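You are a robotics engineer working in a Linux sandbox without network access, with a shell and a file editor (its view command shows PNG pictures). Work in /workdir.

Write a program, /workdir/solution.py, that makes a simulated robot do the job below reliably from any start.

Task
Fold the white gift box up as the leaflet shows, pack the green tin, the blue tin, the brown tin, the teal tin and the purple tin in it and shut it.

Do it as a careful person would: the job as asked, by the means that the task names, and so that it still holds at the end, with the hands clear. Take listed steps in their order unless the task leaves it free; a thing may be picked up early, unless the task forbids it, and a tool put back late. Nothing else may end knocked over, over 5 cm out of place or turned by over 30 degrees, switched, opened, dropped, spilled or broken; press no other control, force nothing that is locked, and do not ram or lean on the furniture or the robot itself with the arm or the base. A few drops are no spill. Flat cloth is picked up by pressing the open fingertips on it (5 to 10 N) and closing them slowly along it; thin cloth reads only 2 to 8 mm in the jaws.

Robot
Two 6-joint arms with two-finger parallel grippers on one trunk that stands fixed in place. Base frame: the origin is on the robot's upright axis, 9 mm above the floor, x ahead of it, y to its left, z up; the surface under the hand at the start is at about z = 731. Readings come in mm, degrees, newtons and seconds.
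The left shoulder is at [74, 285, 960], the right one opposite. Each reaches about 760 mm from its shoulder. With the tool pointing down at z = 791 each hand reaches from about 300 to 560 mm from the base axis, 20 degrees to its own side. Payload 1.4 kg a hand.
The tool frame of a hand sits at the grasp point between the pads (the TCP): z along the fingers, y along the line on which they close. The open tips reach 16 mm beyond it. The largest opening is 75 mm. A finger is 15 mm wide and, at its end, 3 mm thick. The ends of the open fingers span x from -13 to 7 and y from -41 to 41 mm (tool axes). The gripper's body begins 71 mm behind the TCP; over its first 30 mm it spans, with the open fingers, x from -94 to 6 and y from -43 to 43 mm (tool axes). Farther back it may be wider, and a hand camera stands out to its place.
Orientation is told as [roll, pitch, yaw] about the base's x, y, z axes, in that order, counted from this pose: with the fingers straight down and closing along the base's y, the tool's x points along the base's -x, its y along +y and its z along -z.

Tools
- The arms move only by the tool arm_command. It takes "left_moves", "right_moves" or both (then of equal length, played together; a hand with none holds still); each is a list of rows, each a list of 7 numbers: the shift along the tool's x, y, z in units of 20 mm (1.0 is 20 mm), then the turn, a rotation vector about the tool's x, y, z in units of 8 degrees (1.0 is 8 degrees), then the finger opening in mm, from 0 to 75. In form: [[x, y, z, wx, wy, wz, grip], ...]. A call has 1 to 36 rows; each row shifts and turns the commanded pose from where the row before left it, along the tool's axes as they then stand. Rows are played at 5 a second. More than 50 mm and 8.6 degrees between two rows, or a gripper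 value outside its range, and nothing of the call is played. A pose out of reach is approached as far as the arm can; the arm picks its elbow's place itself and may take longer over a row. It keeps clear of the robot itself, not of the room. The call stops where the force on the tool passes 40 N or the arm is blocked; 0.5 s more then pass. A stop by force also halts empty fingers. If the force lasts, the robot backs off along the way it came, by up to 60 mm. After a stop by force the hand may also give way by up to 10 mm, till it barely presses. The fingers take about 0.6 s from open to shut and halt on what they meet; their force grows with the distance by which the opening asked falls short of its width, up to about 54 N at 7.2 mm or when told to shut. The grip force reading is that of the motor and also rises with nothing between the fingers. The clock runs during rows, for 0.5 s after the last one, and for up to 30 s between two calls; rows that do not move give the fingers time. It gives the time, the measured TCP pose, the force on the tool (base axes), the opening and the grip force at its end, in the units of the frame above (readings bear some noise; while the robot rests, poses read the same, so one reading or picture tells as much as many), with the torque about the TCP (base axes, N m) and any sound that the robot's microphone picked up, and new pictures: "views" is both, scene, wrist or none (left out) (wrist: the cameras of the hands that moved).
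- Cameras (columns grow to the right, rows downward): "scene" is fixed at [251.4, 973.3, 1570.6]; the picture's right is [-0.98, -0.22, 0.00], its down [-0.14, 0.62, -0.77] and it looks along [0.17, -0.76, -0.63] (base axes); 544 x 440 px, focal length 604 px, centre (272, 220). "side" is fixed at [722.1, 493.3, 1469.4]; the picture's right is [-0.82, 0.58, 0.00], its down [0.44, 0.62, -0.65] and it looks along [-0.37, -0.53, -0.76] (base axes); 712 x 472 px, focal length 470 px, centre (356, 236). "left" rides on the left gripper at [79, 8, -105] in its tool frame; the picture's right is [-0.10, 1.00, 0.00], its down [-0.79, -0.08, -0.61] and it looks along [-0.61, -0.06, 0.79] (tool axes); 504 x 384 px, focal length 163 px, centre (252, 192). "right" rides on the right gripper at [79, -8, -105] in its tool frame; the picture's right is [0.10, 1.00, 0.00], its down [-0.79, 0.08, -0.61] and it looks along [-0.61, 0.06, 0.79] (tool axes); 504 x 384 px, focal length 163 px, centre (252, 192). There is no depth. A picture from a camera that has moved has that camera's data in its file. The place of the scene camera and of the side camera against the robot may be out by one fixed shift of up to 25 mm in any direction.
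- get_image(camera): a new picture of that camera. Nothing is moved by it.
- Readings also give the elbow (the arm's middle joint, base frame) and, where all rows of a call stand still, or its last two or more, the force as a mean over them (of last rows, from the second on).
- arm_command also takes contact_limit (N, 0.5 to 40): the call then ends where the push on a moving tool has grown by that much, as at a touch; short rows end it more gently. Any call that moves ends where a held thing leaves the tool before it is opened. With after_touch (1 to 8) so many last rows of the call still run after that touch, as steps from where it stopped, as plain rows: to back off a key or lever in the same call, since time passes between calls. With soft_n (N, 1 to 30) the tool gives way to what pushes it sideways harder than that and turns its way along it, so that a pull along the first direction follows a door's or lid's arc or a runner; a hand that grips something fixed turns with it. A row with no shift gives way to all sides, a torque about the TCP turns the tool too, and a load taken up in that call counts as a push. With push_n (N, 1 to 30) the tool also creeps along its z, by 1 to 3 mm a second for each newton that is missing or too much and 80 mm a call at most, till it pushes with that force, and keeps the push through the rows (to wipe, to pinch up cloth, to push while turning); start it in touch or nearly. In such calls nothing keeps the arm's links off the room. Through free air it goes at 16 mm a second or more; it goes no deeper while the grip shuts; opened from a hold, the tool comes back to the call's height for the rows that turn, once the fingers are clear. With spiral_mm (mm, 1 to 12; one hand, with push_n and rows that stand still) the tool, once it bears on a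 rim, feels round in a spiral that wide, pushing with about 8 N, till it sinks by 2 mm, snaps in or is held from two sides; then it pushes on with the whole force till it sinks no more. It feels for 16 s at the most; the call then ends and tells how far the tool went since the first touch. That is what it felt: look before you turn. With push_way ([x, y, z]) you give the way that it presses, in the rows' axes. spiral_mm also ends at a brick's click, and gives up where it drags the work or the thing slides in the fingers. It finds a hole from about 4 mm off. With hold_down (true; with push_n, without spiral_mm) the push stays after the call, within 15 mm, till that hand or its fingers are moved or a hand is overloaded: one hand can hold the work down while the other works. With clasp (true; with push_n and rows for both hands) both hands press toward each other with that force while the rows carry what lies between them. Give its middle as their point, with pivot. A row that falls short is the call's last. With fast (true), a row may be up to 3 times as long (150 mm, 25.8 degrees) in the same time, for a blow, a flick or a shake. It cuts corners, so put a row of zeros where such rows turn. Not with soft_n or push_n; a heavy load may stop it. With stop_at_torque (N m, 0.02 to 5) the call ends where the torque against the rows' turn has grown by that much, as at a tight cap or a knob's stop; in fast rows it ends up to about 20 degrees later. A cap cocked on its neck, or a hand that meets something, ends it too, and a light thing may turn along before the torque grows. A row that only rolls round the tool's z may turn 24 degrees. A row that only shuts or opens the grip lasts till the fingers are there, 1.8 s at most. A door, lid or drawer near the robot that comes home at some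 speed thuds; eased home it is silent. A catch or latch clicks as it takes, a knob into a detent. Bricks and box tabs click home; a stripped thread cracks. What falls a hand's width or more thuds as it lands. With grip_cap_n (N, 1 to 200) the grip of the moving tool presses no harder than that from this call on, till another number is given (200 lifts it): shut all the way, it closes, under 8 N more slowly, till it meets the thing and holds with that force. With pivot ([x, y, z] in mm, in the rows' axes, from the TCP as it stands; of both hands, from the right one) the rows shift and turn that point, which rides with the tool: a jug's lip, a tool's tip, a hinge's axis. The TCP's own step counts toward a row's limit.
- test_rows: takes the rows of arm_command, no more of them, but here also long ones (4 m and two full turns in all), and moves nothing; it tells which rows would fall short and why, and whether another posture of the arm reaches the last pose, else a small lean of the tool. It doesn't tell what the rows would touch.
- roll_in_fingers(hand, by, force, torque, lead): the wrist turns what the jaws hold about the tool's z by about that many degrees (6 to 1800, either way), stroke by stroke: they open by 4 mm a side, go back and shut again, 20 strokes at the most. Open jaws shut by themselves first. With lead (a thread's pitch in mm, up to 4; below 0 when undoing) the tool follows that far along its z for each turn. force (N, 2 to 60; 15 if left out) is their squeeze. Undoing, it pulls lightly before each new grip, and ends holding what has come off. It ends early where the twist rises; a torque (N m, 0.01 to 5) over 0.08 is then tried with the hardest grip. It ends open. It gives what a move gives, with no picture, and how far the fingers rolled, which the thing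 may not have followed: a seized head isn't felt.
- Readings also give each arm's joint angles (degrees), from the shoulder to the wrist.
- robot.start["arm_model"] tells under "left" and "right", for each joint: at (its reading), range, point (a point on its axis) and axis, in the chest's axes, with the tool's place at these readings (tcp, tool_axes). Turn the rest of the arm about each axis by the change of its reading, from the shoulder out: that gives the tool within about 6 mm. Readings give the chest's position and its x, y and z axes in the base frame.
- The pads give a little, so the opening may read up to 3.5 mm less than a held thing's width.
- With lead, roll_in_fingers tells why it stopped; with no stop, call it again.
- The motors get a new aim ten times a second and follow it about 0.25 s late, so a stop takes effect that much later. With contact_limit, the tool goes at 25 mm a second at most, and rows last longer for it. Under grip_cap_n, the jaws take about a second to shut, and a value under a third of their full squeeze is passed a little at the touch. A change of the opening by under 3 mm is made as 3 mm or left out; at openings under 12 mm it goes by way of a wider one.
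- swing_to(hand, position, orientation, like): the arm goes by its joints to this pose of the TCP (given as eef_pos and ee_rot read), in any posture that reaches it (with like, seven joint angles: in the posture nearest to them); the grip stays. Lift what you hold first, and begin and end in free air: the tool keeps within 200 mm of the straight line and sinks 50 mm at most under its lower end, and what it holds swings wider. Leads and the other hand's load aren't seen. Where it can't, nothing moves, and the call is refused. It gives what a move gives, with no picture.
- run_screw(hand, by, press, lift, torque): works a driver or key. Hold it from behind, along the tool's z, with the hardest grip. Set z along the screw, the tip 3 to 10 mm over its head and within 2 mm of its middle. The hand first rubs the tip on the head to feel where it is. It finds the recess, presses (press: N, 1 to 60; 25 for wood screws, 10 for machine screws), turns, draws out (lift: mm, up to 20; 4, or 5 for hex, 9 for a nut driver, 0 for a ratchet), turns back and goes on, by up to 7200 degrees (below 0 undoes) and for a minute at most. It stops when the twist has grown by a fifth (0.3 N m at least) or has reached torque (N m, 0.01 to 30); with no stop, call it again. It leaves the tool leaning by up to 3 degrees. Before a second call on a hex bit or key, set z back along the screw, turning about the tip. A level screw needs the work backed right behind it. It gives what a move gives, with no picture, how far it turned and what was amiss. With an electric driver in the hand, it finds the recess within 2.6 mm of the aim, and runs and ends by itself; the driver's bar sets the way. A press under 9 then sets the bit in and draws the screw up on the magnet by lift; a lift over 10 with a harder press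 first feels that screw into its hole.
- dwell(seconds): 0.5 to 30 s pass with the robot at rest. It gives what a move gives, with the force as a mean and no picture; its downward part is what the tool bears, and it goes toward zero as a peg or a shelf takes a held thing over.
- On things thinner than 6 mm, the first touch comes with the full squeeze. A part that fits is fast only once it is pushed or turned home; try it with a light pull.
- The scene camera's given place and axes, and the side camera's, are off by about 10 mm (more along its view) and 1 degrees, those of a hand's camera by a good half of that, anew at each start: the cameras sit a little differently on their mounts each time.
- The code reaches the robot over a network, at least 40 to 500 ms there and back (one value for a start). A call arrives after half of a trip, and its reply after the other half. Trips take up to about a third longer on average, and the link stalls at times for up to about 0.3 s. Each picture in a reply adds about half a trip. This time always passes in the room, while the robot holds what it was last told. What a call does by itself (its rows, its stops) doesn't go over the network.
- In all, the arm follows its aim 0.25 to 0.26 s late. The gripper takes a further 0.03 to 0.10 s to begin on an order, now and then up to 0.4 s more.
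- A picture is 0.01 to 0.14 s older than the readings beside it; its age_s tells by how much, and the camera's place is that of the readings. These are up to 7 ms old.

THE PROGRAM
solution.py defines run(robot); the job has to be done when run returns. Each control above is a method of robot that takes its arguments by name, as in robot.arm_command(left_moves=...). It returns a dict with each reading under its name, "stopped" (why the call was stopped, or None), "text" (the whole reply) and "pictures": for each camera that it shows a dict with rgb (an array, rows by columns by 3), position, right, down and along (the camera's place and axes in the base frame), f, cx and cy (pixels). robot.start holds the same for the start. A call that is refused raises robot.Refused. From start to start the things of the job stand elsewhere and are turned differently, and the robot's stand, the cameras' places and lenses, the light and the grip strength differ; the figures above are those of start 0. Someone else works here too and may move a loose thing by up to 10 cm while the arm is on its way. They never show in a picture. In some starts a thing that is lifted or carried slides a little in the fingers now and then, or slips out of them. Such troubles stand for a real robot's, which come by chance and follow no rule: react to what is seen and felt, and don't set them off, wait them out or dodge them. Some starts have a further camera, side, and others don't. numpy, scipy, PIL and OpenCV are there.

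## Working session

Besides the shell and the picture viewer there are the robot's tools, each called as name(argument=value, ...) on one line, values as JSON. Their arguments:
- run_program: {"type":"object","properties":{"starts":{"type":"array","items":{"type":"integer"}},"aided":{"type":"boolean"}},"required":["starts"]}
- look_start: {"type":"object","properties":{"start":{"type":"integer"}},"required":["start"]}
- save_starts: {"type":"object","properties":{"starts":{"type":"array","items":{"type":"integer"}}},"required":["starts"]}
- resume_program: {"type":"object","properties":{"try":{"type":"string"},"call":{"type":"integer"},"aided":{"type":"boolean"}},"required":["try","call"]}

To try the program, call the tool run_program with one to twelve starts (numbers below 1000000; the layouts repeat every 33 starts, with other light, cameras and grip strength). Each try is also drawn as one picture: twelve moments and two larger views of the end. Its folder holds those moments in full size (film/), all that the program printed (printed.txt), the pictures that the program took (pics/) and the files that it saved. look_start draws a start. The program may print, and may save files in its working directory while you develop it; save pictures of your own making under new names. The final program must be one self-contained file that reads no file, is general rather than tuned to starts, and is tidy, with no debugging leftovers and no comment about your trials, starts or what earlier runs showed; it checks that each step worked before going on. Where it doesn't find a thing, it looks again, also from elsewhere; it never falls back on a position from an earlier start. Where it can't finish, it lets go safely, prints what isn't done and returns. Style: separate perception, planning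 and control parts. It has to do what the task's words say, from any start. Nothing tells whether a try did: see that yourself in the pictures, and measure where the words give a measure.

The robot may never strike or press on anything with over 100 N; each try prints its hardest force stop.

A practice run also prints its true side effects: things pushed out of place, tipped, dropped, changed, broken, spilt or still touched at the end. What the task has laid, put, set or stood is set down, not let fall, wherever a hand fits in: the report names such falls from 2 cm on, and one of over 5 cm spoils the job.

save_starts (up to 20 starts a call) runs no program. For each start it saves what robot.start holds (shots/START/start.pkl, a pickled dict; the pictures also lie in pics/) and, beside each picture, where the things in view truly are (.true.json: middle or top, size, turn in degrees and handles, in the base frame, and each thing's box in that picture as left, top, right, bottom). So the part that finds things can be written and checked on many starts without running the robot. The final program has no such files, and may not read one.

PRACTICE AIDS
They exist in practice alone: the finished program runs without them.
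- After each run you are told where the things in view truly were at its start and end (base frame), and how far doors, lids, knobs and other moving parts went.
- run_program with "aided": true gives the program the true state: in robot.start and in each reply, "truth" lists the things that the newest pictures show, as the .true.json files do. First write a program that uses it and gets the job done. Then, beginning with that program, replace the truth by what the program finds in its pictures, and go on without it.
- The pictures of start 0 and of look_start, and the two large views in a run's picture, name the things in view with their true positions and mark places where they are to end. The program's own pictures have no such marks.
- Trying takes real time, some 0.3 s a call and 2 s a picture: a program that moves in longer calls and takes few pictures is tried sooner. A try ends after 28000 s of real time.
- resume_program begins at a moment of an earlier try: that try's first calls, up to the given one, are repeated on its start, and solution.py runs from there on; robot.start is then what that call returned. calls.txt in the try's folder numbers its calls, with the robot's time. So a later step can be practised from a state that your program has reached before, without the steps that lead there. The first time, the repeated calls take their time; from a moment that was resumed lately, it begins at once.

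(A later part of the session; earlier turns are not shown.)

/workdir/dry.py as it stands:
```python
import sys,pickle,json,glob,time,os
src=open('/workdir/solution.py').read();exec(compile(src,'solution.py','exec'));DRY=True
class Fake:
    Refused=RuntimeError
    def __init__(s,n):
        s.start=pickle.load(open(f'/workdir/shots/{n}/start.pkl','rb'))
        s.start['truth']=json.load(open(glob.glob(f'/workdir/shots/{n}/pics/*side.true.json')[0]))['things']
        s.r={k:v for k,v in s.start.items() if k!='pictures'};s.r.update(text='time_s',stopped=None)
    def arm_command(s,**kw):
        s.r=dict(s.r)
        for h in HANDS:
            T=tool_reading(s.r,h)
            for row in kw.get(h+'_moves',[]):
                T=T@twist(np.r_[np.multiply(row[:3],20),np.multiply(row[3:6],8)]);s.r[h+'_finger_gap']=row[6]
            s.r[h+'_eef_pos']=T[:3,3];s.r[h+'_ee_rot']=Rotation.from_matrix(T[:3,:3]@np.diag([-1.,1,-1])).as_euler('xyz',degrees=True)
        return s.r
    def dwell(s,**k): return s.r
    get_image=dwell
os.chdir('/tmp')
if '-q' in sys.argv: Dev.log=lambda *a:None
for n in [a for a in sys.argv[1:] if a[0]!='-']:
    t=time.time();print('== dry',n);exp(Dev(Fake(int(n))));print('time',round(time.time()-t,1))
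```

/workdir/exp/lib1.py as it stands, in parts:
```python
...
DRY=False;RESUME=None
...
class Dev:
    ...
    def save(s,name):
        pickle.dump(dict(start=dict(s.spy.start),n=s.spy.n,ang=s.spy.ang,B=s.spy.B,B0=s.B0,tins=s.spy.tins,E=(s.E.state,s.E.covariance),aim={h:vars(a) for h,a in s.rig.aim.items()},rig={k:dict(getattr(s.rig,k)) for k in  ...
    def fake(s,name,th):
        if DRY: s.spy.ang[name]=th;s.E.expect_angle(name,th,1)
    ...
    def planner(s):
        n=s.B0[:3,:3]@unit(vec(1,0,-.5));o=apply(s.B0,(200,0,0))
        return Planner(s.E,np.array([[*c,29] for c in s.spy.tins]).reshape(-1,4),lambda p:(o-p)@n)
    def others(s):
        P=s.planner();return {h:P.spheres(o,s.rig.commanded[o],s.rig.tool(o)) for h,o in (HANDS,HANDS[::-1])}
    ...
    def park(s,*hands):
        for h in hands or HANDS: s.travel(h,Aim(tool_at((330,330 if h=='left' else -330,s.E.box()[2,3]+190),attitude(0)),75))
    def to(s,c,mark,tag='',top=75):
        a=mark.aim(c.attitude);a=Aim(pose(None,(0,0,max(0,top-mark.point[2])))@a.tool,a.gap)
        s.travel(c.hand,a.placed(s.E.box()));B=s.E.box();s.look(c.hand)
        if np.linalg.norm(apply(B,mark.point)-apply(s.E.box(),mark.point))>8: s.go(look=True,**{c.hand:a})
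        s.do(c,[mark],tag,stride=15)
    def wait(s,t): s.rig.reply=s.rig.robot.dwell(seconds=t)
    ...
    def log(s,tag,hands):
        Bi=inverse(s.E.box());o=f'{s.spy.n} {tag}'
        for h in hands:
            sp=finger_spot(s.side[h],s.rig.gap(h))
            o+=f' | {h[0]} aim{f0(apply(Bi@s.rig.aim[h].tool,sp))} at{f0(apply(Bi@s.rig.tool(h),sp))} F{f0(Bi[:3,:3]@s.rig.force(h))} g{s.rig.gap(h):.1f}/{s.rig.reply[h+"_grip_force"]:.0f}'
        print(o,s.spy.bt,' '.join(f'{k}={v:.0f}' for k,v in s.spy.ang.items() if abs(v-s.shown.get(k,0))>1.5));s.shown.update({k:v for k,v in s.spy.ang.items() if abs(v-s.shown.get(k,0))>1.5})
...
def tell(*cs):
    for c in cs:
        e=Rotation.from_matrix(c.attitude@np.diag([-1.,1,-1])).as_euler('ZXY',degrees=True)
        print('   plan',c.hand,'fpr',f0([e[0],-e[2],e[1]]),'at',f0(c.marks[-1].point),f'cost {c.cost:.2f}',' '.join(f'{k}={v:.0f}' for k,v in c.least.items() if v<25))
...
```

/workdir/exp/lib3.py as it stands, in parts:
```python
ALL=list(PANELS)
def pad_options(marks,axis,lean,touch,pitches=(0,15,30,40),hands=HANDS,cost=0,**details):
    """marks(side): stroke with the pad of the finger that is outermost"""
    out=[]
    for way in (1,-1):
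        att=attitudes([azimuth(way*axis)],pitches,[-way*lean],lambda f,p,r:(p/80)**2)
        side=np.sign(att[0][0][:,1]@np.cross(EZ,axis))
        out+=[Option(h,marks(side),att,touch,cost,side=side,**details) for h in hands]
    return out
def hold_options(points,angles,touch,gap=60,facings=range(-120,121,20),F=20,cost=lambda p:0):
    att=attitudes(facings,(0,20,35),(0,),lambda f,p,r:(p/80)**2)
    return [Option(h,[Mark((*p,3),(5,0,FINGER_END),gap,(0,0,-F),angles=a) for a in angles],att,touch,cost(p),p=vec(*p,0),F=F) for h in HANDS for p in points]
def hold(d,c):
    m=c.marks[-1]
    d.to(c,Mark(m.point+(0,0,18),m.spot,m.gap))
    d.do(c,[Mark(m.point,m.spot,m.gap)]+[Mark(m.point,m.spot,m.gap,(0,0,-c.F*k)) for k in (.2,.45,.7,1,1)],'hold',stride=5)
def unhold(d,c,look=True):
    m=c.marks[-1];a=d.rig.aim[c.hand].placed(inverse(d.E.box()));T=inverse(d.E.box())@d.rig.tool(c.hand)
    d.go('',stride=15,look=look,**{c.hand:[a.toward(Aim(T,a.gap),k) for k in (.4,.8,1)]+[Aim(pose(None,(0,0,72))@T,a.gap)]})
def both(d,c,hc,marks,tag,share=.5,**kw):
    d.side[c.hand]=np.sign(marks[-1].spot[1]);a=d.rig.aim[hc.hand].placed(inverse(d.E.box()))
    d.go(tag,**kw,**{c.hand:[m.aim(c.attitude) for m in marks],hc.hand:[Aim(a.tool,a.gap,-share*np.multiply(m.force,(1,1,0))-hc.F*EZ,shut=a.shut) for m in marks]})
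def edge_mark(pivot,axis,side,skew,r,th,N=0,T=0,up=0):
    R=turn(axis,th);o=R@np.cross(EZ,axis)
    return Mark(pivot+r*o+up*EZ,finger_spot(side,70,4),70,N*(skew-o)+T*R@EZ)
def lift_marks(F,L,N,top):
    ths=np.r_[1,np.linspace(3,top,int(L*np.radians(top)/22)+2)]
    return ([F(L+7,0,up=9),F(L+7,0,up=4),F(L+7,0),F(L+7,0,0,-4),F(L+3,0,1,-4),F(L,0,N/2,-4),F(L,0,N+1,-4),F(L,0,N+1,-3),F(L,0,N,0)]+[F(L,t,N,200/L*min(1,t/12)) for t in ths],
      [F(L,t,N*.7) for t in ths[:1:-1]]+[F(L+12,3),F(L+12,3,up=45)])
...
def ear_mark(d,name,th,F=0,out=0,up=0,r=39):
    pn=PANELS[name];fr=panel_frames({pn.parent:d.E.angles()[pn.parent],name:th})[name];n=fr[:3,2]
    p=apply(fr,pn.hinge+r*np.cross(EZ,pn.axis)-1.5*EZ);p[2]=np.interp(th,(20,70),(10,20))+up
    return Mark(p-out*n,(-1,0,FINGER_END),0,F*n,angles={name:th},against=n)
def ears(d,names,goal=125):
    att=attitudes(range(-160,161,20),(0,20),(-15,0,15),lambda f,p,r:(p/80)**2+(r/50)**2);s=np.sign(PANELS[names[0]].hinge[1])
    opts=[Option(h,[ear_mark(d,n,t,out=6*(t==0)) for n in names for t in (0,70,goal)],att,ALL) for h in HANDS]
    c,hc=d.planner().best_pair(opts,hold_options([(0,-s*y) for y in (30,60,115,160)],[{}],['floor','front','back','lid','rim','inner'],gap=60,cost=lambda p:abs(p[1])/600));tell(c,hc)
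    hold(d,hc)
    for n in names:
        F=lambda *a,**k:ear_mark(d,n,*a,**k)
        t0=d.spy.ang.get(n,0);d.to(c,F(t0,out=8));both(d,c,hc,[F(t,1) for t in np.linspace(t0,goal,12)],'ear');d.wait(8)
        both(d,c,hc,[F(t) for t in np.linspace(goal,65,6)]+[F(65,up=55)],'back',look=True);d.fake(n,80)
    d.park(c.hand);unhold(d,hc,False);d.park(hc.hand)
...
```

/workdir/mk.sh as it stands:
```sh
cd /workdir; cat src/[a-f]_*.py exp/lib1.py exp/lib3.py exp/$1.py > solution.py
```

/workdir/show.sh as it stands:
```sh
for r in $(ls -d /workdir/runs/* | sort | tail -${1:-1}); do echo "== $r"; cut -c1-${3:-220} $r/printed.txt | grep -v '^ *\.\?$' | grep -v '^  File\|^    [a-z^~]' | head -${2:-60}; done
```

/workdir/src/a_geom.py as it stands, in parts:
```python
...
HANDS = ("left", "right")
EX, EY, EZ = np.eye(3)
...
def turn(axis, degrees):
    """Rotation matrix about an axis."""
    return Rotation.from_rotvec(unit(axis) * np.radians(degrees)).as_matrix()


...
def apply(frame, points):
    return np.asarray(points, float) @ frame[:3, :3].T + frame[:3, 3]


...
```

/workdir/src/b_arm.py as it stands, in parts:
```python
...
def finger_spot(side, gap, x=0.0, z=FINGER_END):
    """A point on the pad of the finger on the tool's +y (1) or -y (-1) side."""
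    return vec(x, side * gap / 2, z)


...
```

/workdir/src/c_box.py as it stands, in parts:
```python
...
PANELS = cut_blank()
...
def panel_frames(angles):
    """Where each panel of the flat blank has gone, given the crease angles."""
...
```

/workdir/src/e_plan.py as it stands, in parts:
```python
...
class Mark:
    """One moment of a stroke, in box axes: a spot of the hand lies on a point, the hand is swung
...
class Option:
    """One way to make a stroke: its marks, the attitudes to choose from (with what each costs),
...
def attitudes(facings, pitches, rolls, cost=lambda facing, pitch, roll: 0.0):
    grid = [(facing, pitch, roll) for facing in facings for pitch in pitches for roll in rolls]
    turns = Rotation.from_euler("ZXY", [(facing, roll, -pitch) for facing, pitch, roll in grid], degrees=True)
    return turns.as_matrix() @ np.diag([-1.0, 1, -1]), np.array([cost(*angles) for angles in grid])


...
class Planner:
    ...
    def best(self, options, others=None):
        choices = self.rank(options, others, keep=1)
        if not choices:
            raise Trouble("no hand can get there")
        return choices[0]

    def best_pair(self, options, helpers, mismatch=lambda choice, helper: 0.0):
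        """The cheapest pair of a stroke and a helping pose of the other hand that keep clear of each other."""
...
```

```bash
cd /workdir && python3 - <<'E'
s=open('exp/lib3.py').read()
i=s.index("def ears(d,names");s=s[:i]+'''def ear_options(d,n,goal,hands=HANDS):
    sx,sy=np.sign(PANELS[n].hinge[:2])
    att=attitudes(sy*np.r_[45:136:15],(0,-15),(0,),lambda f,p,r:(p/80)**2+((abs(f)-90)/100)**2)
    att=(np.concatenate([turn(EY,sx*l)@att[0] for l in (0,15)]),np.r_[att[1]+.3,att[1]])
    return [Option(h,[ear_mark(d,n,t,out=8*(t==0)) for t in (0,70,goal)],att,ALL) for h in hands]
def ears(d,names,goal=130):
    s=np.sign(PANELS[names[0]].hinge[1])
    c,hc=d.planner().best_pair(ear_options(d,names[0],goal),hold_options([(0,-s*y) for y in (115,160)],[{}],['floor','front','back','lid','rim','inner'],gap=60,cost=lambda p:abs(p[1])/600));tell(c,hc)
    hold(d,hc)
    for n in names:
        c=d.planner().best(ear_options(d,n,goal,[c.hand]),d.others());tell(c)
        F=lambda *a,**k:ear_mark(d,n,*a,**k)
        t0=d.spy.ang.get(n,0);d.to(c,F(t0,out=10));both(d,c,hc,[F(t,1) for t in np.linspace(t0,goal,12)],'ear');d.wait(8)
        both(d,c,hc,[F(t) for t in np.linspace(goal,65,6)]+[F(65,up=55)],'back',look=True);d.fake(n,80)
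    d.park(c.hand);unhold(d,hc,False);d.park(hc.hand)
def chain_mark(pivot,axis,L,side,th,F=0,out=0,up=0,down=0,name=None):
    o=np.cross(EZ,axis);p=pivot+turn(axis,th)@(L*o-1.5*EZ)-np.interp(th,(20,80),(14,55))*EZ;p[2]=max(p[2],0)
    return Mark(p+out*o+up*EZ,finger_spot(side,70,4),70,F*turn(axis,max(th,75))@EZ-down*EZ,angles={name:th})
def front(d,N=10):
    pn=PANELS['front'];H=pn.hinge*(1,1,0);L=90.5
    opts=pad_options(lambda side:[edge_mark(H,pn.axis,side,0,*a) for a in ((L+7,0,0,-4),(L,0,N,-4))]+[chain_mark(H,pn.axis,L,side,90,3,name='front')],pn.axis,6,ALL,pitches=(0,15))
    c,hc=d.planner().best_pair(opts,hold_options([(0,y) for y in (30,45,60)],[{}],['floor','back','lid'],gap=40,F=25));tell(c,hc)
    hold(d,hc)
    F=lambda *a,**k:edge_mark(H,pn.axis,c.side,0,*a,**k)
    d.to(c,F(L+7,0,up=18));up,down=lift_marks(F,L,N,45)
    up=up[:9]+[F(L,t,np.interp(t,(15,45,70),(N,2,0)),200/L*min(1,t/12),up=-np.interp(t,(20,90),(0,40))) for t in (1,3,7,11,15,20,25,30,35,40,45,52,60,70,80,90)]
    both(d,c,hc,up,'up');d.wait(4)
    F=lambda *a,**k:chain_mark(H,pn.axis,L,c.side,*a,name='front',**k)
    both(d,c,hc,[F(t) for t in (80,65,50,35)]+[F(35,up=70)],'back',look=True);d.fake('front',50)
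    return c,hc
def roll_mark(side,u,z,lean,gap=0,F=(0,0),shut=False,**angles):
    return Mark((0,u-96.5,z),finger_spot(side,gap,-1),gap,(0,*F),turn(EX,lean),angles,shut=shut)
def hem_marks(side,th0,lean=25,r=30):
    M=lambda *a,**k:roll_mark(side,*a,**k);sin,cos=lambda a:np.sin(np.radians(a)),lambda a:np.cos(np.radians(a))
    out=[M(-90*cos(th0)-14,90*sin(th0)-18,lean)]+[M(-85*cos(t)-4,90*sin(t)-16,lean,0,(2.5,0),front=t) for t in np.linspace(th0,90,5)]
    for al in range(10,91,10):
        u=r*sin(al)-4*cos(al)
        out+=[M(u,45+r*cos(al)+1.5*sin(al),lean,max(0,u+4),(7*cos(al)+1,-7*sin(al)),front=90,rim=al)]
    down=[M(r,z,np.interp(z,(22,46),(0,lean)),r+3,(1,-np.interp(z,(10,46),(3,8))),front=90,rim=90,inner=np.degrees(np.arctan2(46.5-z,r-6.8))) for z in np.arange(42,9,-4)]
    shut=[M(g-1.5,10,0,g,(1,-2),front=90,rim=90,inner=90) for g in (28,23,18,14,10)]
    return out,down,shut+[M(8.5,10,0,10,(1,-2),True,front=90,rim=90,inner=90)]*3
def hem(d,hc,hand):
    opts=[];th0=d.spy.ang['front']
    for f in (0,180):
        side=1 if f==0 else -1;a,b,c=hem_marks(side,th0)
        opts+=[Option(hand,[a[0],a[5],a[-1],b[-1],c[-1]],attitudes([f],(0,15,30),(0,),lambda f,p,r:(p/80)**2),ALL,side=side)]
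    c=d.planner().best(opts,d.others());tell(c)
    a,b,s=hem_marks(c.side,th0)
    d.to(c,a[0],top=110);both(d,c,hc,a[1:6],'wall');both(d,c,hc,a[6:],'over',look=True);both(d,c,hc,b,'down',look=True);both(d,c,hc,s,'shut',look=True);d.wait(5)
    both(d,c,hc,[roll_mark(c.side,3.4+g/2,z,0,g) for g,z in ((14,10),(30,10),(30,75))],'off',look=True)
    for n in ('front','rim','inner'): d.fake(n,90)
'''
open('exp/lib3.py','w').write(s)
E
cat > exp/e21.py <<'E'
RESUME=('037_start5','sides')
def exp(d):
    ears(d,['front ear+','front ear-']);ears(d,['back ear+','back ear-']);d.save('ears')
    c,hc=front(d);hem(d,hc,c.hand);d.park(c.hand);unhold(d,hc);d.park(hc.hand);d.save('front')
E
./mk.sh e21; python3 dry.py -q 5
```

```text
== dry 5
   plan right fpr [-60 -0 0] at [69 -69 20] cost 0.51 reach=24 box=12
   plan left fpr [40 -0 0] at [0 115 3] cost 0.20 box=22
   plan right fpr [-60 -0 0] at [69 -69 20] cost 0.51 reach=24 box=12
   plan right fpr [-60 -0 0] at [-62 -69 20] cost 0.66 reach=14 box=14 trunk=23
   plan left fpr [75 -0 0] at [69 69 20] cost 0.42 reach=24 box=12
   plan right fpr [-20 -0 0] at [0 -160 3] cost 0.28 box=19
   plan left fpr [75 -0 0] at [69 69 20] cost 0.42 reach=24 box=12
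   plan left fpr [74 -11 -14] at [-62 69 20] cost 0.17 reach=17 box=19
CKPT ears 113
   plan right fpr [-0 15 6] at [0 -98 36] cost 0.47 box=3 other arm=16
   plan left fpr [40 -0 0] at [0 60 3] cost 0.07 box=11
   plan right fpr [-0 15 0] at [0 -88 10] cost 0.19 box=14
CKPT front 132
time 1.1
```

resume_program(try="runs/037_start5", call=81, aided=true)

```text
start 5: the program ran to its end; ended at 433 s after 79 calls; force stops 0; side effects: none; picture: runs/039_start5/film.png
truly, at the start (base frame, mm): white gift box middle [378.0, 47.0, 739.0], turned -2.0 degrees; tin middle [264.0, -175.0, 750.0], turned 125.0 degrees; white gift box inside top [378.0, 49.0, 740.0], turned -2.0 degrees; tin middle [385.0, -234.0, 750.0], turned 14.0 degrees; tin middle [685.0, -129.0, 750.0], turned 140.0 degrees; tin middle [490.0, -208.0, 750.0], turned -169.0 degrees; tin middle [610.0, -216.0, 750.0], turned -102.0 degrees; white gift box left side middle [265.0, 51.0, 739.0], turned to 0.0 degrees (shut 90.0, open 0.0); white gift box left front ear middle [262.0, -69.0, 739.0], turned to 0.0 degrees (shut 90.0, open 0.0); white gift box left back ear middle [269.0, 169.0, 739.0], turned to 0.0 degrees (shut 90.0, open 0.0); white gift box front wall middle [375.0, -71.0, 739.0], turned to -0.0 degrees (shut 90.0, open 0.0); white gift box inner wall middle [373.0, -120.0, 739.0], turned to 0.0 degrees (shut 90.0, open 0.0); white gift box wall top middle [374.0, -96.0, 739.0], turned to 0.0 degrees (shut 90.0, open 0.0); white gift box back wall middle [382.0, 166.0, 739.0], turned to -0.0 degrees (shut 90.0, open 0.0); white gift box right side middle [491.0, 44.0, 739.0], turned to 0.0 degrees (shut 90.0, open 0.0); driftwood stick middle [289.0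, -392.0, 746.0], turned -97.0 degrees
truly, at the end (base frame, mm): white gift box middle [380.0, 49.0, 739.0], turned -2.0 degrees; tin middle [264.0, -175.0, 750.0], turned 125.0 degrees; white gift box inside top [380.0, 50.0, 740.0], turned -2.0 degrees; tin middle [385.0, -234.0, 750.0], turned 14.0 degrees; tin middle [685.0, -129.0, 750.0], turned 140.0 degrees; tin middle [490.0, -208.0, 750.0], turned -169.0 degrees; tin middle [610.0, -216.0, 750.0], turned -102.0 degrees; driftwood stick middle [289.0, -392.0, 746.0], turned -97.0 degrees; white gift box left lid wing middle [284.0, 286.0, 739.0], turned to 1.3 degrees (shut 90.0, open 0.0); driftwood stick middle [347.0, -411.0, 746.0], turned -96.0 degrees; white gift box lid middle [387.0, 280.0, 739.0], turned to -0.0 degrees (shut 90.0, open 0.0); white gift box lid flap middle [390.0, 388.0, 739.0], turned to 0.0 degrees (shut 90.0, open 0.0); driftwood stick middle [409.0, -390.0, 746.0], turned -92.0 degrees; white gift box left back ear middle [313.0, 149.0, 763.0], turned to 77.0 degrees (shut 90.0, open 0.0); driftwood stick middle [467.0, -428.0, 746.0], turned -100.0 degrees; white gift box right lid wing middle [491.0, 280.0, 739.0], turned to 1.3 degrees (shut 90.0, open 0.0)
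truly, parts that move: white gift box left side turns from 90 (shut) to 0 (open) degrees: 0 at the start, 0 to 88.8 on the way, 83.3 at the end; white gift box left front ear turns from 90 (shut) to 0 (open) degrees: 0 at the start, -10 to 130.1 on the way, 76.6 at the end; white gift box left back ear turns from 90 (shut) to 0 (open) degrees: 0 at the start, -10.1 to 130.7 on the way, 77 at the end; white gift box front wall turns from 90 (shut) to 0 (open) degrees: -0 at the start, -0.9 to 2.9 on the way, 2.8 at the end; white gift box inner wall turns from 90 (shut) to 0 (open) degrees: 0 at the start, -0.6 to 1 on the way, 0.6 at the end; white gift box wall top turns from 90 (shut) to 0 (open) degrees: 0 at the start, -1 to 1.4 on the way, 0.4 at the end; white gift box back wall turns from 90 (shut) to 0 (open) degrees: -0 at the start, -0.2 to 0.1 on the way, 0 at the end; white gift box right side turns from 90 (shut) to 0 (open) degrees: 0 at the start, 0 to 82.1 on the way, 79.1 at the end
                                                                                                                                                                                                                                                                                                                                                                                                                                                                                                                                                                                                                                                                                                                                                                                                                                                                                                                                                                                                                                                                                                                                                                                                                                                                                                                                                                                                                                        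                                                                                                                                                                                                                                                                                                                                                                                                                                                                                                                                                                                                                                                                                                                                                                                                                                                                                                                                                                                                                                                                                                                                                          .
```

```bash
cd /workdir && ./show.sh 1 80 250 | grep -v plan
```

```text
== /workdir/runs/039_start5
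85 hold | l aim[4 118 3] at[3 119 4] F[0 0 21] g59.4/0 [380 48 739 -2 0] 
89 ear | r aim[66 -72 21] at[70 -71 21] F[0 -1 0] g0.0/43 [380 48 739 -2 0] side+=82 front ear+=141
93 back | r aim[69 -118 73] at[69 -118 73] F[-0 0 -1] g0.0/43 [380 48 739 -2 0] side+=80 front ear+=84
97 ear | r aim[-59 -74 20] at[-69 -83 19] F[-0 -2 2] g0.0/43 [380 48 739 -2 0] side-=89 front ear-=129
101 back | r aim[-63 -117 74] at[-64 -119 74] F[-0 0 -3] g0.0/43 [380 48 739 -2 0] side-=84 front ear-=77
108 hold | r aim[5 -162 3] at[5 -160 4] F[0 -0 22] g60.1/0 [380 48 739 -2 0] 
112 ear | l aim[61 73 21] at[64 72 21] F[0 0 -0] g0.0/44 [380 48 739 -2 0] back ear+=132
116 back | l aim[65 118 73] at[64 120 73] F[-0 -0 -1] g0.0/43 [380 48 739 -2 0] back ear+=78
120 ear | l aim[-59 74 21] at[-63 75 20] F[-1 3 5] g0.0/43 [380 48 739 -2 0] back ear-=131
124 back | l aim[-63 115 74] at[-60 117 75] F[-0 1 1] g0.0/43 [380 48 739 -2 0] back ear-=77
CKPT ears 127
131 hold | l aim[4 63 3] at[4 64 5] F[0 0 27] g39.9/0 [380 48 739 -2 0] 
135 up | r aim[4 -96 52] at[5 -79 56] F[-0 0 0] g69.6/0 [380 48 739 -2 0] 
139 back | r aim[3 -171 97] at[4 -169 98] F[-0 -0 0] g69.6/0 [380 48 739 -2 0] 
143 wall | r aim[-1 -100 74] at[2 -86 81] F[0 0 1] g0.0/41 [380 49 739 -2 0] front=3
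146 over | r aim[-2 -67 46] at[-20 -79 25] F[-0 -0 2] g34.0/0 [380 48 739 -2 0] 
149 down | r aim[-1 -66 10] at[-6 -63 6] F[-1 -1 4] g34.0/0 [380 49 739 -2 0] 
152 shut | r aim[-1 -93 10] at[-5 -85 6] F[-0 -0 1] g0.0/43 [380 49 739 -2 0] 
   quality right 0.79
156 off | r aim[-1 -79 75] at[-4 -75 75] F[-0 0 -1] g30.0/0 [380 49 739 -2 0] 
CKPT front 160
```

```bash
cd /workdir && python3 - <<'E'
s=open('exp/lib3.py').read()
s=s.replace("""    both(d,c,hc,up,'up');d.wait(4)
    F=lambda *a,**k:chain_mark""","""    both(d,c,hc,up[:4],'land');both(d,c,hc,up[4:6],'half');both(d,c,hc,up[6:8],'full',look=True);both(d,c,hc,up[8:11],'3');both(d,c,hc,up[11:14],'15');both(d,c,hc,up[14:19],'40');both(d,c,hc,up[19:],'90');d.wait(4);assert DRY or d.spy.ang['front']>40
    F=lambda *a,**k:chain_mark""")
open('exp/lib3.py','w').write(s)
E
cat > exp/e21.py <<'E'
RESUME=('039_start5','ears')
def exp(d):
    c,hc=front(d);hem(d,hc,c.hand);d.park(c.hand);unhold(d,hc);d.park(hc.hand);d.save('front')
E
./mk.sh e21; python3 dry.py -q 5
```

```text
== dry 5
   plan right fpr [-0 15 6] at [0 -98 36] cost 0.40 box=4 other arm=16
   plan left fpr [40 -0 0] at [0 60 3] cost 0.03 box=14
   plan right fpr [-0 15 0] at [0 -88 10] cost 0.20 box=14
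CKPT front 152
time 0.4
```

resume_program(try="runs/039_start5", call=127, aided=true)

```text
start 5: the program ran to its end; ended at 400 s after 17 calls; force stops 0; side effects: glass box is still touched; picture: runs/040_start5/film.png
truly, at the start (base frame, mm): white gift box middle [378.0, 47.0, 739.0], turned -2.0 degrees; tin middle [264.0, -175.0, 750.0], turned 125.0 degrees; white gift box inside top [378.0, 49.0, 740.0], turned -2.0 degrees; tin middle [385.0, -234.0, 750.0], turned 14.0 degrees; tin middle [685.0, -129.0, 750.0], turned 140.0 degrees; tin middle [490.0, -208.0, 750.0], turned -169.0 degrees; tin middle [610.0, -216.0, 750.0], turned -102.0 degrees; white gift box left side middle [265.0, 51.0, 739.0], turned to 0.0 degrees (shut 90.0, open 0.0); white gift box left front ear middle [262.0, -69.0, 739.0], turned to 0.0 degrees (shut 90.0, open 0.0); white gift box left back ear middle [269.0, 169.0, 739.0], turned to 0.0 degrees (shut 90.0, open 0.0); white gift box front wall middle [375.0, -71.0, 739.0], turned to -0.0 degrees (shut 90.0, open 0.0); white gift box inner wall middle [373.0, -120.0, 739.0], turned to 0.0 degrees (shut 90.0, open 0.0); white gift box wall top middle [374.0, -96.0, 739.0], turned to 0.0 degrees (shut 90.0, open 0.0); white gift box back wall middle [382.0, 166.0, 739.0], turned to -0.0 degrees (shut 90.0, open 0.0); white gift box right side middle [491.0, 44.0, 739.0], turned to 0.0 degrees (shut 90.0, open 0.0); driftwood stick middle [289.0, -392.0, 746.0], turned -97.0 degrees
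truly, at the end (base frame, mm): white gift box middle [380.0, 48.0, 739.0], turned -2.0 degrees; tin middle [264.0, -175.0, 750.0], turned 125.0 degrees; white gift box inside top [380.0, 50.0, 740.0], turned -2.0 degrees; tin middle [385.0, -234.0, 750.0], turned 14.0 degrees; tin middle [685.0, -129.0, 750.0], turned 140.0 degrees; tin middle [490.0, -208.0, 750.0], turned -169.0 degrees; tin middle [610.0, -216.0, 750.0], turned -102.0 degrees; white gift box back wall middle [384.0, 166.0, 739.0], turned to 0.0 degrees (shut 90.0, open 0.0); white gift box left back ear middle [313.0, 149.0, 763.0], turned to 77.0 degrees (shut 90.0, open 0.0); white gift box right back ear middle [455.0, 144.0, 764.0], turned to 78.3 degrees (shut 90.0, open 0.0); white gift box right front ear middle [447.0, -50.0, 765.0], turned to 83.6 degrees (shut 90.0, open 0.0); white gift box front wall middle [377.0, -70.0, 739.0], turned to 0.8 degrees (shut 90.0, open 0.0); white gift box left front ear middle [310.0, -50.0, 763.0], turned to 76.6 degrees (shut 90.0, open 0.0); white gift box right side middle [476.0, 45.0, 760.0], turned to 79.1 degrees (shut 90.0, open 0.0); white gift box left side middle [286.0, 51.0, 760.0], turned to 83.3 degrees (shut 90.0, open 0.0); white gift box wall top middle [376.0, -95.0, 739.0], turned to -0.3 degrees (shut 90.0, open 0.0)
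truly, parts that move: white gift box left side turns from 90 (shut) to 0 (open) degrees: 0 at the start, 0 to 88.8 on the way, 83.3 at the end; white gift box left front ear turns from 90 (shut) to 0 (open) degrees: 0 at the start, -10 to 130.1 on the way, 76.6 at the end; white gift box left back ear turns from 90 (shut) to 0 (open) degrees: 0 at the start, -10.1 to 130.7 on the way, 77 at the end; white gift box front wall turns from 90 (shut) to 0 (open) degrees: -0 at the start, -0.9 to 7.2 on the way, 0.8 at the end; white gift box inner wall turns from 90 (shut) to 0 (open) degrees: 0 at the start, -0.2 to 7 on the way, 0 at the end; white gift box wall top turns from 90 (shut) to 0 (open) degrees: 0 at the start, -0.3 to 7.8 on the way, -0.3 at the end; white gift box back wall turns from 90 (shut) to 0 (open) degrees: -0 at the start, -0.2 to 0.1 on the way, 0 at the end; white gift box right side turns from 90 (shut) to 0 (open) degrees: 0 at the start, 0 to 82.1 on the way, 79.1 at the end
                                                                                                                                                                                                                                                                                                                                                                                                                                                                                                                                                                                                                                                                                                                                                                                                                                                                                                                                                                                                                                                                                                                                                                                                                                                                                                                                                                                                                                       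                                                                                                                                                                                                                                                                                                                                                                                                                                                                                                                                                                                                                                                                                                                                                                                                                                                                                                                                                                                                                                                                                                                                                           .
```

```bash
cd /workdir && ./show.sh 1 80 250 | grep -v plan
```

```text
== /workdir/runs/040_start5
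131 hold | l aim[4 63 3] at[2 64 5] F[0 0 27] g39.9/0 [380 48 739 -2 0] 
135 land | r aim[4 -194 1] at[2 -194 3] F[-1 -1 7] g69.3/0 [380 48 739 -2 0] 
136 half | r aim[4 -187 1] at[1 -187 2] F[-0 -5 5] g70.0/2 [380 48 739 -2 0] 
   quality right 0.73
139 full | r aim[3 -187 1] at[0 -187 3] F[-0 -12 5] g70.3/5 [380 48 739 -2 0] 
140 3 | r aim[4 -187 6] at[0 -187 4] F[-0 -10 -1] g70.3/4 [380 48 739 -2 0] 
141 15 | r aim[4 -184 24] at[0 -184 25] F[-0 -10 -0] g70.3/5 [380 48 739 -2 0] front=7 inner=7 rim=8
142 40 | r aim[4 -166 48] at[5 -143 52] F[-0 -1 -0] g69.6/0 [380 48 739 -2 0] front=1 inner=0 rim=-0
143 90 | r aim[4 -96 52] at[8 -76 55] F[-0 -0 2] g69.6/0 [380 48 739 -2 0] 
');both(d,c,hc,up[6:8],'full',look=True);both(d,c,hc,up[8:11],'3');both(d,c,hc,up[11:14],'15');both(d,c,hc,up[14:19],'40');both(d,c,hc,up[19:],'90');d.wait(4);assert DRY or d.spy.ang['front']>40 AssertionError 
```

```bash
cd /workdir && python3 - <<'E'
s=open('exp/lib3.py').read()
i=s.index("    up=up[:9]+");j=s.index("    return c,hc")
s=s[:i]+"""    both(d,c,hc,up,'up');d.wait(4);d.log('held',[c.hand]);both(d,c,hc,down[:-1]+[F(L+15,3,up=70)],'down',look=True);d.fake('front',15)
"""+s[j:]
s=s.replace("opts=[];th0=d.spy.ang['front']","opts=[];e=apply(panel_frames(d.spy.ang)['inner'],(0,-187,1.5));th0=np.degrees(np.arctan2(e[2]-1.5,-96.5-e[1]));assert th0>6")
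s=s.replace("out=[M(-90*cos(th0)-14,90*sin(th0)-18,lean)]+[M(-85*cos(t)-4,90*sin(t)-16,lean,0,(2.5,0),front=t) for t in np.linspace(th0,90,5)]","out=[M(-90*cos(th0)-14,max(1,90*sin(th0)-18),lean)]+[M(-80*cos(t)-4,max(1,90*sin(t)-16),lean,0,(2.5,0),front=t) for t in np.linspace(th0,90,5)]")
s=s.replace("both(d,c,hc,a[1:6],'wall')","both(d,c,hc,a[1:6],'wall',stride=10)")
open('exp/lib3.py','w').write(s)
E
./mk.sh e21; python3 dry.py -q 5
```

```text
== dry 5
   plan right fpr [-0 15 6] at [0 -98 36] cost 0.40 box=4 other arm=16
   plan left fpr [40 -0 0] at [0 60 3] cost 0.03 box=14
   plan right fpr [-0 15 0] at [0 -88 10] cost 0.23 box=14 things=21
CKPT front 146
time 0.4
```

resume_program(try="runs/039_start5", call=127, aided=true)

```text
start 5: the program ran to its end; ended at 396 s after 12 calls; force stops 0; side effects: glass box is still touched; picture: runs/041_start5/film.png
truly, at the start (base frame, mm): white gift box middle [378.0, 47.0, 739.0], turned -2.0 degrees; tin middle [264.0, -175.0, 750.0], turned 125.0 degrees; white gift box inside top [378.0, 49.0, 740.0], turned -2.0 degrees; tin middle [385.0, -234.0, 750.0], turned 14.0 degrees; tin middle [685.0, -129.0, 750.0], turned 140.0 degrees; tin middle [490.0, -208.0, 750.0], turned -169.0 degrees; tin middle [610.0, -216.0, 750.0], turned -102.0 degrees; white gift box left side middle [265.0, 51.0, 739.0], turned to 0.0 degrees (shut 90.0, open 0.0); white gift box left front ear middle [262.0, -69.0, 739.0], turned to 0.0 degrees (shut 90.0, open 0.0); white gift box left back ear middle [269.0, 169.0, 739.0], turned to 0.0 degrees (shut 90.0, open 0.0); white gift box front wall middle [375.0, -71.0, 739.0], turned to -0.0 degrees (shut 90.0, open 0.0); white gift box inner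 wall middle [373.0, -120.0, 739.0], turned to 0.0 degrees (shut 90.0, open 0.0); white gift box wall top middle [374.0, -96.0, 739.0], turned to 0.0 degrees (shut 90.0, open 0.0); white gift box back wall middle [382.0, 166.0, 739.0], turned to -0.0 degrees (shut 90.0, open 0.0); white gift box right side middle [491.0, 44.0, 739.0], turned to 0.0 degrees (shut 90.0, open 0.0); driftwood stick middle [289.0, -392.0, 746.0], turned -97.0 degrees
truly, at the end (base frame, mm): white gift box middle [380.0, 48.0, 739.0], turned -2.0 degrees; tin middle [264.0, -175.0, 750.0], turned 125.0 degrees; white gift box inside top [380.0, 50.0, 740.0], turned -2.0 degrees; tin middle [385.0, -234.0, 750.0], turned 14.0 degrees; tin middle [685.0, -129.0, 750.0], turned 140.0 degrees; tin middle [490.0, -208.0, 750.0], turned -169.0 degrees; tin middle [610.0, -216.0, 750.0], turned -102.0 degrees; white gift box back wall middle [384.0, 166.0, 739.0], turned to 0.0 degrees (shut 90.0, open 0.0); white gift box right back ear middle [455.0, 144.0, 764.0], turned to 78.2 degrees (shut 90.0, open 0.0); white gift box left back ear middle [313.0, 149.0, 763.0], turned to 77.0 degrees (shut 90.0, open 0.0); white gift box inner wall middle [375.0, -119.0, 743.0], turned to -1.5 degrees (shut 90.0, open 0.0); white gift box wall top middle [376.0, -95.0, 739.0], turned to 10.3 degrees (shut 90.0, open 0.0); white gift box front wall middle [377.0, -70.0, 739.0], turned to 0.2 degrees (shut 90.0, open 0.0); white gift box right side middle [476.0, 45.0, 760.0], turned to 79.1 degrees (shut 90.0, open 0.0); white gift box left side middle [286.0, 51.0, 760.0], turned to 83.3 degrees (shut 90.0, open 0.0); white gift box right front ear middle [446.0, -50.0, 765.0], turned to 83.6 degrees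 (shut 90.0, open 0.0)
truly, parts that move: white gift box left side turns from 90 (shut) to 0 (open) degrees: 0 at the start, 0 to 83.3 on the way, 83.3 at the end; white gift box left front ear turns from 90 (shut) to 0 (open) degrees: 0 at the start, 0 to 76.6 on the way, 76.6 at the end; white gift box left back ear turns from 90 (shut) to 0 (open) degrees: 0 at the start, 0 to 77 on the way, 77 at the end; white gift box front wall turns from 90 (shut) to 0 (open) degrees: -0 at the start, -0 to 0.2 on the way, 0.2 at the end; white gift box inner wall turns from 90 (shut) to 0 (open) degrees: 0 at the start, -1.5 to 0 on the way, -1.5 at the end; white gift box wall top turns from 90 (shut) to 0 (open) degrees: 0 at the start, 0 to 10.3 on the way, 10.3 at the end; white gift box back wall turns from 90 (shut) to 0 (open) degrees: -0 at the start, -0.1 to -0 on the way, 0 at the end; white gift box right side turns from 90 (shut) to 0 (open) degrees: 0 at the start, 0 to 79.1 on the way, 79.1 at the end
                                                                                                                                                                                                                                                                                                                                                                                                                                                                                                                                                                                                                                                                                                                                                                                                                                                                                                                                                                                                                                                                                                                                                                                                                                                                                                                                                                                                                            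                                                                                                                                                                                                                                                                                                                                                                                                                                                                                                                                                                                                                                                                                                                                                                                                                                                                                                                                                                                                                                                                                                                                                                      .
```

```bash
cd /workdir && ./show.sh 1 80 250 | grep -v plan
```

```text
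== /workdir/runs/041_start5
131 hold | l aim[4 63 3] at[4 64 5] F[0 0 27] g39.9/0 [380 48 739 -2 0] 
135 up | r aim[4 -160 65] at[-1 -117 63] F[0 -2 -1] g69.6/0 [380 48 739 -2 0] rim=10
136 held | r aim[4 -160 65] at[0 -110 63] F[-0 -0 -1] g69.6/0 [380 48 739 -2 0] 
139 down | r aim[4 -202 77] at[5 -197 79] F[-0 0 1] g69.6/0 [380 48 739 -2 0] 
;d.park(hc.hand);d.save('front') File "solution.py", line 1225, in hem opts=[];e=apply(panel_frames(d.spy.ang)['inner'],(0,-187,1.5));th0=np.degrees(np.arctan2(e[2]-1.5,-96.5-e[1]));assert th0>6 AssertionError 
```

```bash
cd /workdir && sed -i 's/def front(d,N=10)/def front(d,N=6)/' exp/lib3.py && ./mk.sh e21
```

```text
(no output)
```

resume_program(try="runs/039_start5", call=127, aided=true)

```text
start 5: the program ran to its end; ended at 433 s after 33 calls; force stops 0; side effects: none; picture: runs/042_start5/film.png
truly, at the start (base frame, mm): white gift box middle [378.0, 47.0, 739.0], turned -2.0 degrees; tin middle [264.0, -175.0, 750.0], turned 125.0 degrees; white gift box inside top [378.0, 49.0, 740.0], turned -2.0 degrees; tin middle [385.0, -234.0, 750.0], turned 14.0 degrees; tin middle [685.0, -129.0, 750.0], turned 140.0 degrees; tin middle [490.0, -208.0, 750.0], turned -169.0 degrees; tin middle [610.0, -216.0, 750.0], turned -102.0 degrees; white gift box left side middle [265.0, 51.0, 739.0], turned to 0.0 degrees (shut 90.0, open 0.0); white gift box left front ear middle [262.0, -69.0, 739.0], turned to 0.0 degrees (shut 90.0, open 0.0); white gift box left back ear middle [269.0, 169.0, 739.0], turned to 0.0 degrees (shut 90.0, open 0.0); white gift box front wall middle [375.0, -71.0, 739.0], turned to -0.0 degrees (shut 90.0, open 0.0); white gift box inner wall middle [373.0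, -120.0, 739.0], turned to 0.0 degrees (shut 90.0, open 0.0); white gift box wall top middle [374.0, -96.0, 739.0], turned to 0.0 degrees (shut 90.0, open 0.0); white gift box back wall middle [382.0, 166.0, 739.0], turned to -0.0 degrees (shut 90.0, open 0.0); white gift box right side middle [491.0, 44.0, 739.0], turned to 0.0 degrees (shut 90.0, open 0.0); driftwood stick middle [289.0, -392.0, 746.0], turned -97.0 degrees
truly, at the end (base frame, mm): white gift box middle [380.0, 49.0, 739.0], turned -2.0 degrees; tin middle [264.0, -175.0, 750.0], turned 125.0 degrees; white gift box inside top [380.0, 50.0, 740.0], turned -2.0 degrees; tin middle [385.0, -234.0, 750.0], turned 14.0 degrees; tin middle [685.0, -129.0, 750.0], turned 140.0 degrees; tin middle [490.0, -208.0, 750.0], turned -169.0 degrees; tin middle [610.0, -216.0, 750.0], turned -102.0 degrees; driftwood stick middle [289.0, -392.0, 746.0], turned -97.0 degrees; white gift box left lid wing middle [283.0, 285.0, 739.0], turned to 1.3 degrees (shut 90.0, open 0.0); white gift box lid middle [387.0, 280.0, 739.0], turned to -0.0 degrees (shut 90.0, open 0.0); driftwood stick middle [347.0, -411.0, 746.0], turned -96.0 degrees; white gift box lid flap middle [390.0, 388.0, 739.0], turned to 0.0 degrees (shut 90.0, open 0.0); driftwood stick middle [409.0, -390.0, 746.0], turned -92.0 degrees; white gift box left back ear middle [313.0, 149.0, 762.0], turned to 77.0 degrees (shut 90.0, open 0.0); driftwood stick middle [467.0, -428.0, 746.0], turned -100.0 degrees; white gift box right lid wing middle [490.0, 280.0, 739.0], turned to 1.3 degrees (shut 90.0, open 0.0)
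truly, parts that move: white gift box left side turns from 90 (shut) to 0 (open) degrees: 0 at the start, 0 to 83.7 on the way, 83.7 at the end; white gift box left front ear turns from 90 (shut) to 0 (open) degrees: 0 at the start, 0 to 122.5 on the way, 82.7 at the end; white gift box left back ear turns from 90 (shut) to 0 (open) degrees: 0 at the start, 0 to 77 on the way, 77 at the end; white gift box front wall turns from 90 (shut) to 0 (open) degrees: -0 at the start, -0 to 95.2 on the way, 53.5 at the end; white gift box inner wall turns from 90 (shut) to 0 (open) degrees: 0 at the start, -0.9 to 32.9 on the way, 13.9 at the end; white gift box wall top turns from 90 (shut) to 0 (open) degrees: 0 at the start, -1.4 to 58.9 on the way, 34.9 at the end; white gift box back wall turns from 90 (shut) to 0 (open) degrees: -0 at the start, -0.1 to 0.1 on the way, 0 at the end; white gift box right side turns from 90 (shut) to 0 (open) degrees: 0 at the start, 0 to 81.9 on the way, 81.1 at the end
                                                                                                                                                                                                                                                                                                                                                                                                                                                                                                                                                                                                                                                                                                                                                                                                                                                                                                                                                                                                                                                                                                                                                                                                                                                                                                                                                                                                                                         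                                                                                                                                                                                                                                                                                                                                                                                                                                                                                                                                                                                                                                                                                                                                                                                                                                                                                                                                                                                                                                                                                                                                                         .
```

```bash
cd /workdir && ./show.sh 1 80 250 | grep -v plan
```

```text
== /workdir/runs/042_start5
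131 hold | l aim[4 63 3] at[4 63 5] F[0 0 26] g39.9/0 [380 48 739 -2 0] 
135 up | r aim[4 -161 65] at[1 -163 63] F[0 -6 0] g70.0/2 [380 48 739 -2 0] front=32 inner=11 rim=13
136 held | r aim[4 -161 65] at[1 -163 63] F[0 -6 0] g70.0/2 [380 48 739 -2 0] 
139 down | r aim[3 -202 77] at[4 -199 77] F[0 0 -1] g69.6/0 [380 48 739 -2 0] front=11 inner=-1 rim=-1
143 wall | r aim[-1 -100 74] at[-2 -95 75] F[0 -1 -1] g0.0/42 [380 48 739 -2 0] front ear-=90 front=90 inner=5 rim=6 front ear+=90
146 over | r aim[-1 -67 46] at[-1 -57 67] F[-2 -4 14] g33.3/0 [380 48 739 -2 0] front ear-=117 front=94 rim=56 front ear+=114
149 down | r aim[-1 -67 10] at[-1 -52 54] F[-5 -4 24] g33.3/0 [380 48 739 -2 0] front ear-=121 inner=33 rim=48 front ear+=123
152 shut | r aim[-1 -92 10] at[3 -69 52] F[-4 -3 20] g0.0/38 [380 49 739 -2 0] inner=26 rim=57 side+=81
156 off | r aim[-1 -79 75] at[-6 -78 73] F[-0 -0 -1] g29.4/0 [380 49 739 -2 0] front ear-=84 front=62 inner=15 rim=35 front ear+=84
CKPT front 160
```

```bash
cd /workdir && python3 - <<'E'
s=open('exp/lib3.py').read()
i=s.index("    for al in range(10,91,10):");j=s.index("    shut=[M(g-1.5")
s=s[:i]+"""    for al in range(10,91,10):
        u=r*sin(al)-4*cos(al)
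        out+=[M(u,45+r*cos(al)+1.5*sin(al),lean,u+22,(4.5*cos(al),-5.5*sin(al)),front=90,rim=al)]
    down=[M(np.interp(z,(30,46),(30,r)),z,np.interp(z,(18,38),(0,lean)),np.interp(z,(32,46),(36,r+22)),(np.interp(z,(34,46),(2,0)),-np.interp(z,(10,35),(3,7))),front=90,rim=90,inner=np.degrees(np.arctan2(46.5-z,r-6.8))) for z in np.arange(43,9,-3)]
"""+s[j:]
s=s.replace("def hem_marks(side,th0,lean=25,r=30)","def hem_marks(side,th0,lean=25,r=34)")
s=s.replace("both(d,c,hc,a[6:],'over',look=True);both(d,c,hc,b,'down',look=True)","both(d,c,hc,a[6:9],'30');both(d,c,hc,a[9:12],'60');both(d,c,hc,a[12:],'90',look=True);both(d,c,hc,b[:4],'down');both(d,c,hc,b[4:8],'down');both(d,c,hc,b[8:],'down',look=True)")
open('exp/lib3.py','w').write(s)
E
./mk.sh e21; python3 dry.py -q 5
```

```text
== dry 5
   plan right fpr [-0 15 6] at [0 -98 36] cost 0.40 box=4 other arm=16
   plan left fpr [40 -0 0] at [0 60 3] cost 0.03 box=14
   plan right fpr [-0 15 0] at [0 -88 10] cost 0.24 box=14 things=21
CKPT front 150
time 0.4
```

resume_program(try="runs/039_start5", call=127, aided=true)

```text
start 5: the program ran to its end; ended at 436 s after 37 calls; force stops 0; side effects: none; picture: runs/043_start5/film.png
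truly, at the start (base frame, mm): white gift box middle [378.0, 47.0, 739.0], turned -2.0 degrees; tin middle [264.0, -175.0, 750.0], turned 125.0 degrees; white gift box inside top [378.0, 49.0, 740.0], turned -2.0 degrees; tin middle [385.0, -234.0, 750.0], turned 14.0 degrees; tin middle [685.0, -129.0, 750.0], turned 140.0 degrees; tin middle [490.0, -208.0, 750.0], turned -169.0 degrees; tin middle [610.0, -216.0, 750.0], turned -102.0 degrees; white gift box left side middle [265.0, 51.0, 739.0], turned to 0.0 degrees (shut 90.0, open 0.0); white gift box left front ear middle [262.0, -69.0, 739.0], turned to 0.0 degrees (shut 90.0, open 0.0); white gift box left back ear middle [269.0, 169.0, 739.0], turned to 0.0 degrees (shut 90.0, open 0.0); white gift box front wall middle [375.0, -71.0, 739.0], turned to -0.0 degrees (shut 90.0, open 0.0); white gift box inner wall middle [373.0, -120.0, 739.0], turned to 0.0 degrees (shut 90.0, open 0.0); white gift box wall top middle [374.0, -96.0, 739.0], turned to 0.0 degrees (shut 90.0, open 0.0); white gift box back wall middle [382.0, 166.0, 739.0], turned to -0.0 degrees (shut 90.0, open 0.0); white gift box right side middle [491.0, 44.0, 739.0], turned to 0.0 degrees (shut 90.0, open 0.0); driftwood stick middle [289.0, -392.0, 746.0], turned -97.0 degrees
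truly, at the end (base frame, mm): white gift box middle [380.0, 48.0, 739.0], turned -2.0 degrees; tin middle [264.0, -175.0, 750.0], turned 125.0 degrees; white gift box inside top [380.0, 50.0, 740.0], turned -2.0 degrees; tin middle [385.0, -234.0, 750.0], turned 14.0 degrees; tin middle [685.0, -129.0, 750.0], turned 140.0 degrees; tin middle [490.0, -208.0, 750.0], turned -169.0 degrees; tin middle [610.0, -216.0, 750.0], turned -102.0 degrees; white gift box left lid wing middle [284.0, 285.0, 739.0], turned to 1.3 degrees (shut 90.0, open 0.0); driftwood stick middle [289.0, -392.0, 746.0], turned -97.0 degrees; driftwood stick middle [347.0, -411.0, 746.0], turned -96.0 degrees; white gift box lid middle [387.0, 279.0, 739.0], turned to -0.0 degrees (shut 90.0, open 0.0); white gift box lid flap middle [390.0, 388.0, 739.0], turned to 0.0 degrees (shut 90.0, open 0.0); driftwood stick middle [409.0, -390.0, 746.0], turned -92.0 degrees; white gift box left back ear middle [314.0, 149.0, 762.0], turned to 77.0 degrees (shut 90.0, open 0.0); driftwood stick middle [467.0, -428.0, 746.0], turned -100.0 degrees; white gift box right lid wing middle [491.0, 279.0, 739.0], turned to 1.3 degrees (shut 90.0, open 0.0)
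truly, parts that move: white gift box left side turns from 90 (shut) to 0 (open) degrees: 0 at the start, 0 to 86 on the way, 86 at the end; white gift box left front ear turns from 90 (shut) to 0 (open) degrees: 0 at the start, 0 to 109.5 on the way, 84.1 at the end; white gift box left back ear turns from 90 (shut) to 0 (open) degrees: 0 at the start, 0 to 77 on the way, 77 at the end; white gift box front wall turns from 90 (shut) to 0 (open) degrees: -0 at the start, -0 to 93.4 on the way, 51.9 at the end; white gift box inner wall turns from 90 (shut) to 0 (open) degrees: 0 at the start, -0.9 to 123.2 on the way, 71.5 at the end; white gift box wall top turns from 90 (shut) to 0 (open) degrees: 0 at the start, -1.3 to 54.9 on the way, 29.8 at the end; white gift box back wall turns from 90 (shut) to 0 (open) degrees: -0 at the start, -0.1 to -0 on the way, 0 at the end; white gift box right side turns from 90 (shut) to 0 (open) degrees: 0 at the start, 0 to 87.4 on the way, 81.1 at the end
                                                                                                                                                                                                                                                                                                                                                                                                                                                                                                                                                                                                                                                                                                                                                                                                                                                                                                                                                                                                                                                                                                                                                                                                                                                                                                                                                                                                                                             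                                                                                                                                                                                                                                                                                                                                                                                                                                                                                                                                                                                                                                                                                                                                                                                                                                                                                                                                                                                                                                                                                                                                                     .
```

```bash
cd /workdir && ./show.sh 1 80 250 | grep -v plan
```

```text
== /workdir/runs/043_start5
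131 hold | l aim[4 63 3] at[1 64 4] F[0 0 26] g39.9/0 [380 48 739 -2 0] 
135 up | r aim[4 -161 65] at[0 -164 62] F[0 -6 1] g70.0/3 [380 48 739 -2 0] front=31 inner=11 rim=13
136 held | r aim[4 -161 65] at[0 -163 63] F[0 -6 1] g70.0/2 [380 48 739 -2 0] 
139 down | r aim[3 -202 76] at[4 -197 78] F[0 0 -1] g69.6/0 [380 48 739 -2 0] front=11 inner=-1 rim=-1
143 wall | r aim[-1 -100 74] at[-1 -94 75] F[0 -1 -1] g0.0/42 [380 48 739 -2 0] front ear-=90 front=90 inner=6 rim=7 front ear+=90
144 30 | r aim[-1 -83 75] at[-1 -77 78] F[0 -3 2] g35.3/0 [380 48 739 -2 0] front ear-=109 front=93 inner=13 rim=19 front ear+=108
145 60 | r aim[-1 -69 63] at[-1 -62 66] F[-0 -1 4] g49.2/1 [380 48 739 -2 0] rim=46
   quality right 0.75
148 90 | r aim[-1 -62 46] at[0 -58 56] F[-1 -2 11] g56.4/0 [380 48 739 -2 0] front ear-=107 inner=29 rim=50
149 down | r aim[-1 -65 34] at[1 -62 46] F[-2 -4 14] g39.3/4 [380 48 739 -2 0] front ear-=104 inner=55 rim=43 side+=83 front ear+=105
150 down | r aim[-1 -66 22] at[0 -62 44] F[-3 -5 18] g36.0/0 [380 48 739 -2 0] front=92 inner=64 rim=39
153 down | r aim[-1 -67 10] at[1 -62 43] F[-4 -5 21] g36.0/0 [380 48 739 -2 0] front ear-=101 inner=68 side+=84 front ear+=102
   quality right 0.74
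156 shut | r aim[-3 -86 10] at[0 -85 34] F[-3 -3 15] g12.9/39 [380 48 739 -2 0] front ear-=90 inner=123 rim=50 side+=87 front ear+=90
160 off | r aim[1 -78 75] at[5 -75 74] F[0 -0 -0] g29.4/0 [380 48 739 -2 0] front ear-=84 front=52 inner=72 rim=30 side+=81 front ear+=84
CKPT front 164
```

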